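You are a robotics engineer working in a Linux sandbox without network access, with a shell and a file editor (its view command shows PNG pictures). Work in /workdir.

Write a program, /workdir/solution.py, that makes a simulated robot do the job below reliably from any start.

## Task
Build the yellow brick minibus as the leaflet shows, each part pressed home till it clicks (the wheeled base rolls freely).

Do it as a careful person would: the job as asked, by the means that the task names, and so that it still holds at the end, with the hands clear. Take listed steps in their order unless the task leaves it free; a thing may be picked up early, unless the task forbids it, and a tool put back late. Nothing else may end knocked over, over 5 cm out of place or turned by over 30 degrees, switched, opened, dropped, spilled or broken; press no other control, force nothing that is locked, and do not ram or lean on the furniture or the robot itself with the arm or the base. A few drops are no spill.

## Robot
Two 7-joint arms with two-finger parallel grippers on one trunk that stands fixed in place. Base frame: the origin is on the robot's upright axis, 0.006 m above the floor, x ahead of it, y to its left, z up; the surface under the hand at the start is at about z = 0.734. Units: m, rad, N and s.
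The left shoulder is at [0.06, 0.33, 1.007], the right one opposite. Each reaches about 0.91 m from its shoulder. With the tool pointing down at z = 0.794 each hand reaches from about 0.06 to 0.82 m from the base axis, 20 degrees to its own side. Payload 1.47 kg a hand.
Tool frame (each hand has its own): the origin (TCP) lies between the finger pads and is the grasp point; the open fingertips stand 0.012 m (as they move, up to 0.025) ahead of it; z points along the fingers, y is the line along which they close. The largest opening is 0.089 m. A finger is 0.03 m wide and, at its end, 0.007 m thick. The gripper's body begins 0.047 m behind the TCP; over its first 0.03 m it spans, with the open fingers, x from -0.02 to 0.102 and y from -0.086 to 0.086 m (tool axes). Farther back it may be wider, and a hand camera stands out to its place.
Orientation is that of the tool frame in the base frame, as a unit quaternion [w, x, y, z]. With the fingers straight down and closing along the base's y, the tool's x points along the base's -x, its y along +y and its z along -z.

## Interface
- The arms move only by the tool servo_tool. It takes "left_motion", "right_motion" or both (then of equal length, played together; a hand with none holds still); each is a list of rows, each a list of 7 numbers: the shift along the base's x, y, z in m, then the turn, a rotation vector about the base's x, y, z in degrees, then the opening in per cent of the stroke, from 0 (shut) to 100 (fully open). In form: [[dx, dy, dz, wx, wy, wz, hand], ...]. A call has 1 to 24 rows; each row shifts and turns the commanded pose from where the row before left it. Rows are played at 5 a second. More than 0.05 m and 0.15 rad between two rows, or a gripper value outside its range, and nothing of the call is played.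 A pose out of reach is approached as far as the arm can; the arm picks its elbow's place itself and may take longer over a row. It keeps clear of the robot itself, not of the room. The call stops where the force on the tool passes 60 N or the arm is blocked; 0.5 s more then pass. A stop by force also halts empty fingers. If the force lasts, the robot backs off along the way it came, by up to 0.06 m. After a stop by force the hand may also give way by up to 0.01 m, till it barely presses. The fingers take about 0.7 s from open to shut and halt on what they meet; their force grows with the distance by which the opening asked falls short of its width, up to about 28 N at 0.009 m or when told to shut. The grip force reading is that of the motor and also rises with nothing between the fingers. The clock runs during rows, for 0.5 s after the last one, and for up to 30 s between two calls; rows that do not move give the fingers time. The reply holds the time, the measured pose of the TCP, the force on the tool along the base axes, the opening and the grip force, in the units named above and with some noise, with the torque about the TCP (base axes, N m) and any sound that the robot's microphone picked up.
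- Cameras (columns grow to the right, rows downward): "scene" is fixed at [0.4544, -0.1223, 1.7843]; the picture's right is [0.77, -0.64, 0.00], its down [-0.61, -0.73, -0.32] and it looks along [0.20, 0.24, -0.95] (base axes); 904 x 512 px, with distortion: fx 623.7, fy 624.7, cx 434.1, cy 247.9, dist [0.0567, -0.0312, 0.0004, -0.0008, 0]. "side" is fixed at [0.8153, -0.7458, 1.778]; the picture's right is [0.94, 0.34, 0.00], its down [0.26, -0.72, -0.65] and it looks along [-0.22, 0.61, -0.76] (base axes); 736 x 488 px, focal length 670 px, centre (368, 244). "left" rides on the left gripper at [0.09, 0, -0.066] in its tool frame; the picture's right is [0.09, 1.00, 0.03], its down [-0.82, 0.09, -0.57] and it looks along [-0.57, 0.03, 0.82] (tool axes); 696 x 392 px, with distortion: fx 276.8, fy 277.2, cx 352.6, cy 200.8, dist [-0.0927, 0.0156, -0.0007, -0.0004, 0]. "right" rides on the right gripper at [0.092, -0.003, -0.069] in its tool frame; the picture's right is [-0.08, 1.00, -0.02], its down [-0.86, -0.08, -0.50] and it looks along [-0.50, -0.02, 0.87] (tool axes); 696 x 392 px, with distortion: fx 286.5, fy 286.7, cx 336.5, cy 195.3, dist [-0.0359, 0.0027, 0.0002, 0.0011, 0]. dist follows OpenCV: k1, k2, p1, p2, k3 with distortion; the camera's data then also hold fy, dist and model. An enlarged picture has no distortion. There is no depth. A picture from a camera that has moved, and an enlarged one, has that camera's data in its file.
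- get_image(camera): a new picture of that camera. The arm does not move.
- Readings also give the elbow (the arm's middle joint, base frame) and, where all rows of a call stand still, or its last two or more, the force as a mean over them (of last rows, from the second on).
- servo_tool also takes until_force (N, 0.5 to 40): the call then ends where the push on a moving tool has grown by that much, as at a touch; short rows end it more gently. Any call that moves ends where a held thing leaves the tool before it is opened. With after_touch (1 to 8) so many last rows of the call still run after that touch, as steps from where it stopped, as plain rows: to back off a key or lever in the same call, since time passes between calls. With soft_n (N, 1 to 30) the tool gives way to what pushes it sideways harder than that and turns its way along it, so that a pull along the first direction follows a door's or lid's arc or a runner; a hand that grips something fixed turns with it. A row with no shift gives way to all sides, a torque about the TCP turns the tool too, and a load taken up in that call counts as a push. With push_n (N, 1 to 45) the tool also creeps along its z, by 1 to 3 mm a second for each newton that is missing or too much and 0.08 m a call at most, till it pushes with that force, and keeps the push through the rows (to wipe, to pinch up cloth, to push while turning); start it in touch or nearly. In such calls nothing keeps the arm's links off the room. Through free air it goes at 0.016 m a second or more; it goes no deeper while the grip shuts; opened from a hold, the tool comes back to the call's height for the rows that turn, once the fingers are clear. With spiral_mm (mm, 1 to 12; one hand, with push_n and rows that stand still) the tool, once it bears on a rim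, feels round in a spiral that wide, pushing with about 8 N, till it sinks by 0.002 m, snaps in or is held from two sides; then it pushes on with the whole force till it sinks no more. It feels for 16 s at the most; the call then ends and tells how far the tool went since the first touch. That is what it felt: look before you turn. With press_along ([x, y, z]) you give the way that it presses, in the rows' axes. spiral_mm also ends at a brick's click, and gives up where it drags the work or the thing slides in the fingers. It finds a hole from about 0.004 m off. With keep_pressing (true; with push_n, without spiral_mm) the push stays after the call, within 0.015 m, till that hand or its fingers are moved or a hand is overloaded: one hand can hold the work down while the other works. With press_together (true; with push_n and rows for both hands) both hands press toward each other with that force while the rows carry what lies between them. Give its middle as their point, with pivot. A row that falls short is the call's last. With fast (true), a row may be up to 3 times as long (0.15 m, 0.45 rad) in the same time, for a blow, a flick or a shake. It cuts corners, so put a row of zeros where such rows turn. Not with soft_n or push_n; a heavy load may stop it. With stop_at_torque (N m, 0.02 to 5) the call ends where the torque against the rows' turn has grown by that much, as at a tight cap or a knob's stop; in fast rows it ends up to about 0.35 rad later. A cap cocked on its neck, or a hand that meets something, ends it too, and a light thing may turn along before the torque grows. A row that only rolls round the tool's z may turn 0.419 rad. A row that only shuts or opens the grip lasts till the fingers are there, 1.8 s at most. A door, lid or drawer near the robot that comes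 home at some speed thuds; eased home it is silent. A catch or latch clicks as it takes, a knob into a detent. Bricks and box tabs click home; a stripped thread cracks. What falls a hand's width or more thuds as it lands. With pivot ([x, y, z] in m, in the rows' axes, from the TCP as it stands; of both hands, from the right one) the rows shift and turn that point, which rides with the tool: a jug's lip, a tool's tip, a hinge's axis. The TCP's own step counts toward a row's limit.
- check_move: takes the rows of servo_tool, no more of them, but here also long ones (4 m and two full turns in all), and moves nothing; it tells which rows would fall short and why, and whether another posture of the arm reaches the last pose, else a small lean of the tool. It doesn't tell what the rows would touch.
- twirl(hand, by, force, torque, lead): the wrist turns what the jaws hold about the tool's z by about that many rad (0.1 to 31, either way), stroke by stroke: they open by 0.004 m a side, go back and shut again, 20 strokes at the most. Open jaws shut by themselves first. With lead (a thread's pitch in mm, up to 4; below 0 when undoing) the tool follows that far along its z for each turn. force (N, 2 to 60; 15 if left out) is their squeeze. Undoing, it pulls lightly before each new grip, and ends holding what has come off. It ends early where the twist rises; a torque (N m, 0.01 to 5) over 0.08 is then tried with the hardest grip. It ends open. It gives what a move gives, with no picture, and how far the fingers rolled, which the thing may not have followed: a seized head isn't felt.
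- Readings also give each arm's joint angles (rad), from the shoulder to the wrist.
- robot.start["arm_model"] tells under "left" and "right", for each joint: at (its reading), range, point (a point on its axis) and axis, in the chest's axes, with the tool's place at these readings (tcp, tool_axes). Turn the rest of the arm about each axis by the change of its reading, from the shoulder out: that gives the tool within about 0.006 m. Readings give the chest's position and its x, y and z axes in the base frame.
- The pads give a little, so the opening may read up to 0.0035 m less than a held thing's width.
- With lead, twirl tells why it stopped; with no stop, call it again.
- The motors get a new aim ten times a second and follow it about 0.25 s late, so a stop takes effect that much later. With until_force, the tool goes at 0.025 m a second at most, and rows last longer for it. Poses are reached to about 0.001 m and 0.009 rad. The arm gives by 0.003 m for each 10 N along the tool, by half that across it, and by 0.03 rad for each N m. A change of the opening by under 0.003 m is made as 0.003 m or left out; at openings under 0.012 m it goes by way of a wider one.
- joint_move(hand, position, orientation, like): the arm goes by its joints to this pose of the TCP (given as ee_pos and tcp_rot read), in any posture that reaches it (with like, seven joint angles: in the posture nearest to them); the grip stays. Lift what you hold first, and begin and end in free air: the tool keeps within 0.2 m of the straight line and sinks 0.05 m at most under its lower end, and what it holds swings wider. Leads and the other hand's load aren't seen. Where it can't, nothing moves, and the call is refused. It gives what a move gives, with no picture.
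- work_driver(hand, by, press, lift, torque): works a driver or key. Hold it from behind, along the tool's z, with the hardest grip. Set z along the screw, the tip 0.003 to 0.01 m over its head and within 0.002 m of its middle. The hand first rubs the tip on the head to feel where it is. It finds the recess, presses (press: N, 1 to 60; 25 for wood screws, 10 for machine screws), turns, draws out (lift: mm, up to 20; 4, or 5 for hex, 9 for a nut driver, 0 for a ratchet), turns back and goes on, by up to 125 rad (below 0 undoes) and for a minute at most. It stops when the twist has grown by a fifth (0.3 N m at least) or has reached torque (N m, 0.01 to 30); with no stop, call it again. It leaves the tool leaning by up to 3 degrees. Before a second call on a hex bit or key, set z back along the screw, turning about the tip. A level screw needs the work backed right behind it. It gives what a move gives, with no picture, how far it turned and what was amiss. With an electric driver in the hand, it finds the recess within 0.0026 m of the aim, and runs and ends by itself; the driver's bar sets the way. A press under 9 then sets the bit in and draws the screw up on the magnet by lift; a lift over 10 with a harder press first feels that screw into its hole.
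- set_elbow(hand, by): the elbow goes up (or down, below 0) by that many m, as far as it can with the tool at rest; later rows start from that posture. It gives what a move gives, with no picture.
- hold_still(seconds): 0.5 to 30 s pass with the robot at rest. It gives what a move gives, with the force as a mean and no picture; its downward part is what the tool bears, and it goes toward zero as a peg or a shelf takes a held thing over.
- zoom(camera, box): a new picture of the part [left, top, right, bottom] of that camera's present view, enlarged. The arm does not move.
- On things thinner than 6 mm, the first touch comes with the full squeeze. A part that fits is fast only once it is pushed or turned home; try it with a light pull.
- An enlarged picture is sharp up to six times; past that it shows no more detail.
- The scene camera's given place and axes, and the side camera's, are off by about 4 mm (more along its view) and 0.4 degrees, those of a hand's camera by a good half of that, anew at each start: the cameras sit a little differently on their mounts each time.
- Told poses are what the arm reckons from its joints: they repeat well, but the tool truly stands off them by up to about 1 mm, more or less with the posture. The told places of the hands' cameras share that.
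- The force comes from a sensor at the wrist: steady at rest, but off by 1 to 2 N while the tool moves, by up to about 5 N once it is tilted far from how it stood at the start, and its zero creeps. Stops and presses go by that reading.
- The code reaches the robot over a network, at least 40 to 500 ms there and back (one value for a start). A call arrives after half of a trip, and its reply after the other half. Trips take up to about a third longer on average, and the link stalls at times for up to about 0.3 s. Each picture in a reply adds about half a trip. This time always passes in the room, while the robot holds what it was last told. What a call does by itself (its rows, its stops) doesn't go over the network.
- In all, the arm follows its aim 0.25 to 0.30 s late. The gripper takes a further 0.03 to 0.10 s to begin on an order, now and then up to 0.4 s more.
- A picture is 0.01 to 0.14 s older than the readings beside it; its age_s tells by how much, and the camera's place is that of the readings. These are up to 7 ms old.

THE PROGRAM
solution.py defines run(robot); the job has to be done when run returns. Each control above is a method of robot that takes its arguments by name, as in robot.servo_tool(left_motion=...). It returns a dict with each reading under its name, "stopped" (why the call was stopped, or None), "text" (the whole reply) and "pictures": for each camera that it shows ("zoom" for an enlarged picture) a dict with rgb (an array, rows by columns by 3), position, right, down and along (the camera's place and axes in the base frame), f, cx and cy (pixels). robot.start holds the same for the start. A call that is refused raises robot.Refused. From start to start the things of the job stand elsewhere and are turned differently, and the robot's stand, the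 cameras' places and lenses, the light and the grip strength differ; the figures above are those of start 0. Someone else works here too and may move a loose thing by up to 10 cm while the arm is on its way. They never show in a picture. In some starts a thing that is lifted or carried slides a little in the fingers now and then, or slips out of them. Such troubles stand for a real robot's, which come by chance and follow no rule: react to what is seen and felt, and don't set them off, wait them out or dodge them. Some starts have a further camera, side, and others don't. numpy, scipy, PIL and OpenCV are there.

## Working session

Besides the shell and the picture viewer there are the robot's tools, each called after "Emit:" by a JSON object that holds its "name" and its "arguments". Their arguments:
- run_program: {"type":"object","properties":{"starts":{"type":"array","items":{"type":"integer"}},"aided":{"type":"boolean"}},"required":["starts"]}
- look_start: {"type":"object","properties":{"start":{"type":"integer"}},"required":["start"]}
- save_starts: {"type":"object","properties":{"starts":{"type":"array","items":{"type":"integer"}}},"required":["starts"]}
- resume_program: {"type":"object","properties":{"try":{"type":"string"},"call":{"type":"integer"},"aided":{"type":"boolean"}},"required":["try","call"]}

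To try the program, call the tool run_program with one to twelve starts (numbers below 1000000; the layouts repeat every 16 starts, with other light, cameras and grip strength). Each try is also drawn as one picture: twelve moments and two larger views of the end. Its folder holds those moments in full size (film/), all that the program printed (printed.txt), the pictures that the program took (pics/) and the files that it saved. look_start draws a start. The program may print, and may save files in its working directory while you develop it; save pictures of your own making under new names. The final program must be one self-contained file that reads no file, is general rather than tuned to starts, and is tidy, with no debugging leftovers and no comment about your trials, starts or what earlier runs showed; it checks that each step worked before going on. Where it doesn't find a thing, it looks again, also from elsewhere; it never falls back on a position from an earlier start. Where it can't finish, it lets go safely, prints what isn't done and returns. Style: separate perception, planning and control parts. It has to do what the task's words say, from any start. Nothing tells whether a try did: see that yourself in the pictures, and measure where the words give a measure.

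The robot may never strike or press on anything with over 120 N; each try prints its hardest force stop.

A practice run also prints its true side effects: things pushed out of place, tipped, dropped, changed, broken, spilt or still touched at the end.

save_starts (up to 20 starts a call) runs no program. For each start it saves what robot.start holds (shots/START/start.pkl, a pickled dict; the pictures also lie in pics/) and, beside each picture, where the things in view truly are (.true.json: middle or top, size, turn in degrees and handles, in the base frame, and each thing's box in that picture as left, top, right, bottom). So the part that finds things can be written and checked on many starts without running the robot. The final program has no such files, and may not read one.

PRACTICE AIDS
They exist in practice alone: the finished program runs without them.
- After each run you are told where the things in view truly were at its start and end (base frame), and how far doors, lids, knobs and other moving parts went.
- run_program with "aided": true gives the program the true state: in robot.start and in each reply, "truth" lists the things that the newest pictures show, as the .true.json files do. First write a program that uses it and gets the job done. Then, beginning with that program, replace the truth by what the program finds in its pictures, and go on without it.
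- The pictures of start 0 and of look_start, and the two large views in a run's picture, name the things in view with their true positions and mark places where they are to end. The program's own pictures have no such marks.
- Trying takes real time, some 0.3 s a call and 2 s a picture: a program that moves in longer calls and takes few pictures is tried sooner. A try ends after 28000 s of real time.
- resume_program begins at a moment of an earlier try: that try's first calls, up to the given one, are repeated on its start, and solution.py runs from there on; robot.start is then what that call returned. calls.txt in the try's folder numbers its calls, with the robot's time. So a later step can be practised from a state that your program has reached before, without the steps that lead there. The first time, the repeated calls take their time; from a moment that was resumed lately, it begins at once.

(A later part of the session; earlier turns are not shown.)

Emit:
{"name": "run_program", "arguments": {"starts": [34,39,46,49,52,21], "aided": true}}

```text
start 34: the program ran to its end; ended at 576 s after 348 calls; force stops 0; side effects: none; picture: runs/026_start34/film.png
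truly, at the start (base frame, m): dark grey wheeled base middle [0.69, 0.113, 0.764], turned 74.0 degrees; yellow two-by-four brick middle [0.525, 0.446, 0.762], turned 143.0 degrees; yellow two-by-four brick middle [0.646, 0.258, 0.762], turned -173.0 degrees; white two-by-four brick middle [0.696, -0.218, 0.762], turned -59.0 degrees; yellow two-by-four sloped brick middle [0.782, -0.143, 0.762], turned -12.0 degrees; blue one-by-four window frame middle [0.647, 0.378, 0.771], turned 125.0 degrees; blue one-by-two window frame middle [0.687, 0.313, 0.771], turned -155.0 degrees; blue one-by-two window frame middle [0.635, -0.286, 0.771], turned 36.0 degrees; blue one-by-four window frame middle [0.592, 0.482, 0.771], turned 91.0 degrees; yellow two-by-four brick middle [0.524, 0.36, 0.762], turned 64.0 degrees; white two-by-four brick middle [0.611, 0.553, 0.758], turned 6.0 degrees; yellow two-by-four brick middle [0.688, -0.311, 0.762], turned 18.0 degrees; orange round brick middle [0.609, -0.217, 0.762], turned -90.0 degrees; toy wheel middle [0.665, 0.172, 0.76], turned to 0.0 degrees (shut 0.0, open 360.0); toy wheel middle [0.637, 0.078, 0.76], turned to 0.0 degrees (shut 0.0, open 360.0); left brick tray middle [0.628, 0.386, 0.754], turned -81.0 degrees
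truly, at the end (base frame, m): dark grey wheeled base middle [0.448, 0.051, 0.764], turned 90.0 degrees; yellow two-by-four brick middle [0.464, 0.083, 0.79], turned 90.0 degrees; yellow two-by-four brick middle [0.515, 0.465, 0.766], turned -84.0 degrees; white two-by-four brick middle [0.448, 0.035, 0.79], turned 0.0 degrees; yellow two-by-four sloped brick middle [0.448, 0.003, 0.79], turned -90.0 degrees; blue one-by-four window frame middle [0.448, 0.107, 0.819], turned 180.0 degrees; blue one-by-two window frame middle [0.441, 0.065, 0.817], turned -124.0 degrees; blue one-by-two window frame middle [0.598, 0.047, 0.754], turned 41.0 degrees; blue one-by-four window frame middle [0.424, 0.326, 0.754], turned -116.0 degrees; yellow two-by-four brick middle [0.508, 0.349, 0.769], turned 31.0 degrees; white two-by-four brick middle [0.49, 0.446, 0.766], turned 99.0 degrees; yellow two-by-four brick middle [0.432, 0.083, 0.79], turned 90.0 degrees; orange round brick middle [0.698, -0.189, 0.766], turned 57.0 degrees; left brick tray middle [0.628, 0.386, 0.754], turned -81.0 degrees; toy wheel middle [0.488, 0.1, 0.76], turned to -1.6 degrees (shut 0.0, open 360.0); toy wheel middle [0.408, 0.1, 0.76], turned to -19.9 degrees (shut 0.0, open 360.0)
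truly, parts that move: toy wheel turns from 0 (shut) to 360 (open) degrees: 0 at the start, 0 to 0 on the way, 0 at the end; toy wheel turns from 0 (shut) to 360 (open) degrees: 0 at the start, 0 to 0 on the way, 0 at the end; toy wheel turns from 0 (shut) to 360 (open) degrees: 0 at the start, 0 to 0 on the way, 0 at the end; toy wheel turns from 0 (shut) to 360 (open) degrees: 0 at the start, 0 to 0 on the way, 0 at the end; toy wheel turns from 0 (shut) to 360 (open) degrees: 1.4 at the start, 1.4 to 1.4 on the way, 1.4 at the end; toy wheel turns from 0 (shut) to 360 (open) degrees: 0.6 at the start, 0.6 to 0.6 on the way, 0.6 at the end; toy wheel turns from 0 (shut) to 360 (open) degrees: 1.2 at the start, 1.2 to 1.2 on the way, 1.2 at the end; toy wheel turns from 0 (shut) to 360 (open) degrees: 0.9 at the start, 0.9 to 0.9 on the way, 0.9 at the end

start 39: the program ran to its end; ended at 544 s after 315 calls; force stops 0; side effects: none; picture: runs/026_start39/film.png
truly, at the start (base frame, m): dark grey wheeled base middle [0.631, 0.064, 0.761], turned 79.0 degrees; yellow two-by-four brick middle [0.532, 0.453, 0.759], turned -111.0 degrees; yellow two-by-four brick middle [0.633, 0.272, 0.759], turned -26.0 degrees; white two-by-four brick middle [0.661, -0.145, 0.759], turned -71.0 degrees; yellow two-by-four sloped brick middle [0.519, -0.175, 0.759], turned -65.0 degrees; blue one-by-four window frame middle [0.667, 0.47, 0.769], turned 136.0 degrees; blue one-by-two window frame middle [0.592, 0.447, 0.769], turned 127.0 degrees; blue one-by-two window frame middle [0.53, -0.31, 0.769], turned 29.0 degrees; blue one-by-four window frame middle [0.59, 0.375, 0.769], turned 94.0 degrees; yellow two-by-four brick middle [0.653,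 0.339, 0.759], turned 104.0 degrees; white two-by-four brick middle [0.522, 0.349, 0.759], turned 73.0 degrees; yellow two-by-four brick middle [0.637, -0.299, 0.759], turned 11.0 degrees; orange round brick middle [0.508, -0.276, 0.759], turned 98.0 degrees; left brick tray middle [0.634, 0.353, 0.751], turned -95.0 degrees; toy wheel middle [0.601, 0.12, 0.757], turned to 0.0 degrees (shut 0.0, open 360.0); toy wheel middle [0.68, 0.105, 0.757], turned to 0.0 degrees (shut 0.0, open 360.0)
truly, at the end (base frame, m): dark grey wheeled base middle [0.447, 0.037, 0.761], turned 89.0 degrees; yellow two-by-four brick middle [0.503, -0.092, 0.755], turned -165.0 degrees; yellow two-by-four brick middle [0.463, 0.069, 0.787], turned -91.0 degrees; white two-by-four brick middle [0.447, 0.021, 0.787], turned -1.0 degrees; yellow two-by-four sloped brick middle [0.446, -0.011, 0.787], turned -91.0 degrees; blue one-by-four window frame middle [0.607, 0.305, 0.755], turned -173.0 degrees; blue one-by-two window frame middle [0.423, 0.053, 0.816], turned 89.0 degrees; blue one-by-two window frame middle [0.449, 0.045, 0.807], turned -174.0 degrees; blue one-by-four window frame middle [0.448, 0.093, 0.816], turned 179.0 degrees; yellow two-by-four brick middle [0.562, 0.294, 0.763], turned 107.0 degrees; white two-by-four brick middle [0.601, 0.345, 0.759], turned -167.0 degrees; yellow two-by-four brick middle [0.431, 0.069, 0.787], turned 89.0 degrees; orange round brick middle [0.497, -0.136, 0.763], turned 85.0 degrees; left brick tray middle [0.634, 0.353, 0.751], turned -95.0 degrees; toy wheel middle [0.488, 0.085, 0.757], turned to -8.4 degrees (shut 0.0, open 360.0); toy wheel middle [0.407, 0.087, 0.757], turned to -5.4 degrees (shut 0.0, open 360.0)
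truly, parts that move: toy wheel turns from 0 (shut) to 360 (open) degrees: 0 at the start, 0 to 0 on the way, 0 at the end; toy wheel turns from 0 (shut) to 360 (open) degrees: 0 at the start, 0 to 0 on the way, 0 at the end; toy wheel turns from 0 (shut) to 360 (open) degrees: 0 at the start, -8.4 to 0 on the way, -8.4 at the end; toy wheel turns from 0 (shut) to 360 (open) degrees: 0 at the start, 0 to 0 on the way, 0 at the end; toy wheel turns from 0 (shut) to 360 (open) degrees: 0 at the start, 0 to 0 on the way, 0 at the end; toy wheel turns from 0 (shut) to 360 (open) degrees: 1.3 at the start, 1.3 to 1.3 on the way, 1.3 at the end; toy wheel turns from 0 (shut) to 360 (open) degrees: 0 at the start, 0 to 0 on the way, 0 at the end; toy wheel turns from 0 (shut) to 360 (open) degrees: 0.4 at the start, 0.4 to 0.4 on the way, 0.4 at the end

start 46: the program ran to its end; ended at 473 s after 270 calls; force stops 0; side effects: none; picture: runs/026_start46/film.png
truly, at the start (base frame, m): 
truly, at the end (base frame, m): dark grey wheeled base middle [0.456, 0.022, 0.757], turned 91.0 degrees; yellow two-by-four brick middle [0.441, -0.01, 0.782], turned 91.0 degrees; yellow two-by-four brick middle [0.473, -0.009, 0.782], turned 91.0 degrees; white two-by-four brick middle [0.596, -0.271, 0.761], turned -69.0 degrees; yellow two-by-four sloped brick middle [0.455, 0.07, 0.782], turned 91.0 degrees; blue one-by-four window frame middle [0.445, 0.057, 0.815], turned -98.0 degrees; blue one-by-two window frame middle [0.202, -0.019, 0.054], turned 153.0 degrees; blue one-by-two window frame middle [0.47, 0.515, 0.754], turned -24.0 degrees; blue one-by-four window frame middle [0.574, -0.168, 0.763], turned -70.0 degrees; yellow two-by-four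 brick middle [0.612, -0.165, 0.77], turned 105.0 degrees; white two-by-four brick middle [0.456, 0.038, 0.782], turned -179.0 degrees; yellow two-by-four brick middle [0.608, -0.141, 0.754], turned -178.0 degrees; orange round brick middle [0.599, 0.464, 0.754], turned -6.0 degrees; toy wheel middle [0.497, -0.026, 0.753], turned to -3.0 degrees (shut 0.0, open 360.0); left brick tray middle [0.707, -0.21, 0.747], turned -74.0 degrees; toy wheel middle [0.417, -0.028, 0.753], turned to -7.0 degrees (shut 0.0, open 360.0)
truly, parts that move: toy wheel turns from 0 (shut) to 360 (open) degrees: -0 at the start, -0 to -0 on the way, -0 at the end; toy wheel turns from 0 (shut) to 360 (open) degrees: -0 at the start, -0 to -0 on the way, -0 at the end; toy wheel turns from 0 (shut) to 360 (open) degrees: -0 at the start, -0 to -0 on the way, -0 at the end; toy wheel turns from 0 (shut) to 360 (open) degrees: -0 at the start, -0.1 to -0 on the way, -0.1 at the end; toy wheel turns from 0 (shut) to 360 (open) degrees: 0.9 at the start, 0.9 to 0.9 on the way, 0.9 at the end; toy wheel turns from 0 (shut) to 360 (open) degrees: 0.7 at the start, 0.7 to 0.7 on the way, 0.7 at the end; toy wheel turns from 0 (shut) to 360 (open) degrees: 0 at the start, 0 to 0 on the way, 0 at the end; toy wheel turns from 0 (shut) to 360 (open) degrees: 0.8 at the start, 0.8 to 0.8 on the way, 0.8 at the end

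start 49: the program ran to its end; ended at 371 s after 214 calls; force stops 0; side effects: none; picture: runs/026_start49/film.png
truly, at the start (base frame, m): dark grey wheeled base middle [0.72, 0.135, 0.758], turned 110.0 degrees; yellow two-by-four brick middle [0.63, -0.265, 0.755], turned -64.0 degrees; yellow two-by-four brick middle [0.695, -0.17, 0.755], turned 105.0 degrees; white two-by-four brick middle [0.579, 0.521, 0.755], turned 116.0 degrees; yellow two-by-four sloped brick middle [0.621, -0.055, 0.755], turned 177.0 degrees; blue one-by-four window frame middle [0.678, 0.514, 0.765], turned -78.0 degrees; blue one-by-two window frame middle [0.601, 0.304, 0.765], turned 42.0 degrees; blue one-by-two window frame middle [0.592, -0.219, 0.765], turned 14.0 degrees; blue one-by-four window frame middle [0.638, 0.414, 0.765], turned 75.0 degrees; yellow two-by-four brick middle [0.563, 0.39, 0.755], turned 100.0 degrees; white two-by-four brick middle [0.623, 0.536, 0.755], turned 117.0 degrees; yellow two-by-four brick middle [0.712, 0.307, 0.755], turned 14.0 degrees; orange round brick middle [0.605, -0.166, 0.755], turned -96.0 degrees; left brick tray middle [0.668, 0.43, 0.747], turned -90.0 degrees
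truly, at the end (base frame, m): dark grey wheeled base middle [0.447, 0.035, 0.758], turned 91.0 degrees; yellow two-by-four brick middle [0.431, 0.067, 0.783], turned 91.0 degrees; yellow two-by-four brick middle [0.463, 0.067, 0.783], turned 91.0 degrees; white two-by-four brick middle [0.58, 0.521, 0.755], turned 116.0 degrees; yellow two-by-four sloped brick middle [0.621, -0.055, 0.755], turned 177.0 degrees; blue one-by-four window frame middle [0.441, 0.417, 0.747], turned -109.0 degrees; blue one-by-two window frame middle [0.477, 0.413, 0.756], turned -112.0 degrees; blue one-by-two window frame middle [0.5, 0.027, 0.747], turned 52.0 degrees; blue one-by-four window frame middle [0.437, 0.334, 0.747], turned 26.0 degrees; yellow two-by-four brick middle [0.566, 0.391, 0.755], turned 101.0 degrees; white two-by-four brick middle [0.492, 0.523, 0.755], turned 75.0 degrees; yellow two-by-four brick middle [0.49, 0.37, 0.755], turned 64.0 degrees; orange round brick middle [0.462, -0.01, 0.786], turned -96.0 degrees; left brick tray middle [0.668, 0.43, 0.747], turned -90.0 degrees; toy wheel middle [0.487, 0.085, 0.754], turned to -8.3 degrees (shut 0.0, open 360.0); toy wheel middle [0.407, 0.084, 0.754], turned to -13.0 degrees (shut 0.0, open 360.0)
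truly, parts that move: toy wheel turns from 0 (shut) to 360 (open) degrees: 0 at the start, 0 to 0 on the way, 0 at the end; toy wheel turns from 0 (shut) to 360 (open) degrees: 0 at the start, 0 to 0 on the way, 0 at the end; toy wheel turns from 0 (shut) to 360 (open) degrees: 0 at the start, 0 to 0 on the way, 0 at the end; toy wheel turns from 0 (shut) to 360 (open) degrees: 0 at the start, 0 to 0 on the way, 0 at the end; toy wheel turns from 0 (shut) to 360 (open) degrees: -0.3 at the start, -0.3 to -0.3 on the way, -0.3 at the end; toy wheel turns from 0 (shut) to 360 (open) degrees: -0.8 at the start, -0.8 to -0.8 on the way, -0.8 at the end; toy wheel turns from 0 (shut) to 360 (open) degrees: 0.1 at the start, 0.1 to 0.1 on the way, 0.1 at the end; toy wheel turns from 0 (shut) to 360 (open) degrees: -0.1 at the start, -0.1 to -0.1 on the way, -0.1 at the end

start 52: the program ran to its end; ended at 295 s after 166 calls; force stops 0; side effects: none; picture: runs/026_start52/film.png
truly, at the start (base frame, m): dark grey wheeled base middle [0.631, 0.089, 0.761], turned -11.0 degrees; yellow two-by-four brick middle [0.633, 0.468, 0.758], turned -63.0 degrees; yellow two-by-four brick middle [0.732, -0.26, 0.758], turned 156.0 degrees; white two-by-four brick middle [0.7, -0.084, 0.758], turned 124.0 degrees; yellow two-by-four sloped brick middle [0.664, 0.285, 0.758], turned -144.0 degrees; blue one-by-four window frame middle [0.719, 0.454, 0.768], turned -73.0 degrees; blue one-by-two window frame middle [0.703, 0.337, 0.768], turned -97.0 degrees; blue one-by-two window frame middle [0.643, -0.211, 0.768], turned 132.0 degrees; blue one-by-four window frame middle [0.631, 0.38, 0.768], turned 93.0 degrees; yellow two-by-four brick middle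 [0.567, 0.355, 0.758], turned 110.0 degrees; white two-by-four brick middle [0.561, 0.443, 0.758], turned 115.0 degrees; yellow two-by-four brick middle [0.778, -0.137, 0.758], turned 135.0 degrees; orange round brick middle [0.665, -0.152, 0.758], turned -132.0 degrees; toy wheel middle [0.576, 0.059, 0.757], turned to 0.0 degrees (shut 0.0, open 360.0); toy wheel middle [0.672, 0.041, 0.757], turned to 0.0 degrees (shut 0.0, open 360.0); toy wheel middle [0.591, 0.138, 0.757], turned to 0.0 degrees (shut 0.0, open 360.0)
truly, at the end (base frame, m): dark grey wheeled base middle [0.488, 0.017, 0.761], turned -90.0 degrees; yellow two-by-four brick middle [0.633, 0.468, 0.758], turned -63.0 degrees; yellow two-by-four brick middle [0.656, -0.255, 0.782], turned -176.0 degrees; white two-by-four brick middle [0.655, -0.255, 0.758], turned 104.0 degrees; yellow two-by-four sloped brick middle [0.652, 0.3, 0.753], turned -60.0 degrees; blue one-by-four window frame middle [0.4, 0.019, 0.75], turned -45.0 degrees; blue one-by-two window frame middle [0.705, 0.337, 0.768], turned -93.0 degrees; blue one-by-two window frame middle [0.491, -0.008, 0.8], turned 102.0 degrees; blue one-by-four window frame middle [0.466, 0.408, 0.774], turned 139.0 degrees; yellow two-by-four brick middle [0.567, 0.355, 0.758], turned 110.0 degrees; white two-by-four brick middle [0.562, 0.443, 0.758], turned 115.0 degrees; yellow two-by-four brick middle [0.572, -0.232, 0.754], turned 130.0 degrees; orange round brick middle [0.665, -0.152, 0.758], turned -132.0 degrees; left brick tray middle [0.678, 0.376, 0.751], turned -81.0 degrees; toy wheel middle [0.528, 0.066, 0.757], turned to -1.0 degrees (shut 0.0, open 360.0); toy wheel middle [0.448, 0.066, 0.757], turned to -0.9 degrees (shut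 0.0, open 360.0)
truly, parts that move: toy wheel turns from 0 (shut) to 360 (open) degrees: 0 at the start, 0 to 0 on the way, 0 at the end; toy wheel turns from 0 (shut) to 360 (open) degrees: 0 at the start, 0 to 0 on the way, 0 at the end; toy wheel turns from 0 (shut) to 360 (open) degrees: 0 at the start, 0 to 0 on the way, 0 at the end; toy wheel turns from 0 (shut) to 360 (open) degrees: 0 at the start, 0 to 0 on the way, 0 at the end; toy wheel turns from 0 (shut) to 360 (open) degrees: 1.8 at the start, 1.8 to 1.8 on the way, 1.8 at the end; toy wheel turns from 0 (shut) to 360 (open) degrees: 1.3 at the start, 1.3 to 1.3 on the way, 1.3 at the end; toy wheel turns from 0 (shut) to 360 (open) degrees: -1.9 at the start, -1.9 to -1.9 on the way, -1.9 at the end; toy wheel turns from 0 (shut) to 360 (open) degrees: 1.5 at the start, 1.5 to 1.5 on the way, 1.5 at the end

start 21: the program ran to its end; ended at 283 s after 158 calls; force stops 0; side effects: none; picture: runs/026_start21/film.png
truly, at the start (base frame, m): dark grey wheeled base middle [0.536, 0.135, 0.768], turned 14.0 degrees; yellow two-by-four brick middle [0.711, 0.486, 0.765], turned -151.0 degrees; yellow two-by-four brick middle [0.645, -0.188, 0.765], turned -134.0 degrees; white two-by-four brick middle [0.688, -0.036, 0.765], turned 120.0 degrees; yellow two-by-four sloped brick middle [0.569, 0.53, 0.765], turned -82.0 degrees; blue one-by-four window frame middle [0.628, 0.435, 0.775], turned -157.0 degrees; blue one-by-two window frame middle [0.587, 0.293, 0.775], turned -116.0 degrees; blue one-by-two window frame middle [0.55, -0.248, 0.775], turned -160.0 degrees; blue one-by-four window frame middle [0.567, 0.393, 0.775], turned 79.0 degrees; yellow two-by-four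 brick middle [0.588, -0.293, 0.765], turned 10.0 degrees; white two-by-four brick middle [0.666, 0.386, 0.765], turned -129.0 degrees; yellow two-by-four brick middle [0.534, 0.335, 0.765], turned 111.0 degrees; orange round brick middle [0.535, -0.147, 0.765], turned 62.0 degrees; toy wheel middle [0.479, 0.162, 0.764], turned to 0.0 degrees (shut 0.0, open 360.0); toy wheel middle [0.498, 0.084, 0.764], turned to 0.0 degrees (shut 0.0, open 360.0); toy wheel middle [0.574, 0.185, 0.764], turned to 0.0 degrees (shut 0.0, open 360.0)
truly, at the end (base frame, m): dark grey wheeled base middle [0.416, 0.087, 0.768], turned -90.0 degrees; yellow two-by-four brick middle [0.711, 0.486, 0.765], turned -151.0 degrees; yellow two-by-four brick middle [0.646, -0.187, 0.765], turned -134.0 degrees; white two-by-four brick middle [0.688, -0.036, 0.765], turned 120.0 degrees; yellow two-by-four sloped brick middle [0.631, 0.477, 0.769], turned 117.0 degrees; blue one-by-four window frame middle [0.628, 0.435, 0.775], turned -157.0 degrees; blue one-by-two window frame middle [0.348, 0.115, 0.757], turned -163.0 degrees; blue one-by-two window frame middle [0.55, -0.248, 0.775], turned -160.0 degrees; blue one-by-four window frame middle [0.572, 0.393, 0.775], turned 85.0 degrees; yellow two-by-four brick middle [0.608, -0.235, 0.769], turned 94.0 degrees; white two-by-four brick middle [0.431, 0.058, 0.797], turned -120.0 degrees; yellow two-by-four brick middle [0.546, 0.362, 0.765], turned 86.0 degrees; orange round brick middle [0.573, -0.261, 0.769], turned 15.0 degrees; right brick tray middle [0.653, -0.148, 0.758], turned -79.0 degrees; toy wheel middle [0.456, 0.038, 0.764], turned to 2.3 degrees (shut 0.0, open 360.0); toy wheel middle [0.375, 0.038, 0.764], turned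 to -1.2 degrees (shut 0.0, open 360.0)
truly, parts that move: toy wheel turns from 0 (shut) to 360 (open) degrees: 0 at the start, 0 to 0 on the way, 0 at the end; toy wheel turns from 0 (shut) to 360 (open) degrees: 0 at the start, -0.4 to 0 on the way, -0.4 at the end; toy wheel turns from 0 (shut) to 360 (open) degrees: 0 at the start, 0 to 0.3 on the way, 0.3 at the end; toy wheel turns from 0 (shut) to 360 (open) degrees: 0 at the start, 0 to 0.7 on the way, 0.7 at the end; toy wheel turns from 0 (shut) to 360 (open) degrees: 0 at the start, -2.3 to 0.2 on the way, -2.3 at the end; toy wheel turns from 0 (shut) to 360 (open) degrees: 0.5 at the start, 0.5 to 0.5 on the way, 0.5 at the end; toy wheel turns from 0 (shut) to 360 (open) degrees: 0.1 at the start, 0.1 to 0.1 on the way, 0.1 at the end; toy wheel turns from 0 (shut) to 360 (open) degrees: -0.5 at the start, -0.5 to -0.5 on the way, -0.5 at the end
```

```bash
cd /workdir && ls dev && wc -l dev/p*.py
```

```text
build.sh
dbg.py
dist.py
e1.py
e2.py
e3.py
ed.py
farm.py
good_021.py
good_023.py
lg.py
mkexp.py
mont.py
ov.py
p1_model.py
p2_see.py
p3_table.py
p4_plan.py
p5_ctl.py
p6_job.py
p7_job.py
pr.sh
slip.py
sm.py
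sm.sh
t1.py
t2.py
t3.py
t4.py
t5.py
t6.py
t7.py
t8.py
t9.py
t_lib.py
v0.py
x1.py
x2.py
x3.py
x4.py
x5.py
x6.py
x_lib.py
  366 dev/p1_model.py
  264 dev/p2_see.py
  176 dev/p3_table.py
  440 dev/p4_plan.py
  201 dev/p5_ctl.py
  241 dev/p6_job.py
  280 dev/p7_job.py
 1968 total
Run 023 (32,33,45,47 complete; 46 FAILED at slope; real slip-outs in 46 S0, 47 S10, both recovered) (dev/good_023.py)
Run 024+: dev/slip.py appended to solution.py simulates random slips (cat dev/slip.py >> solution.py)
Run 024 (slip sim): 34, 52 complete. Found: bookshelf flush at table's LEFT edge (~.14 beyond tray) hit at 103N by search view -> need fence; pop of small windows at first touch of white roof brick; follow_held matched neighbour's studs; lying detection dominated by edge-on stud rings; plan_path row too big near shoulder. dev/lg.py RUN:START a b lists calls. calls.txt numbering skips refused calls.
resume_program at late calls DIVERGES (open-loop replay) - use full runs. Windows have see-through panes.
```

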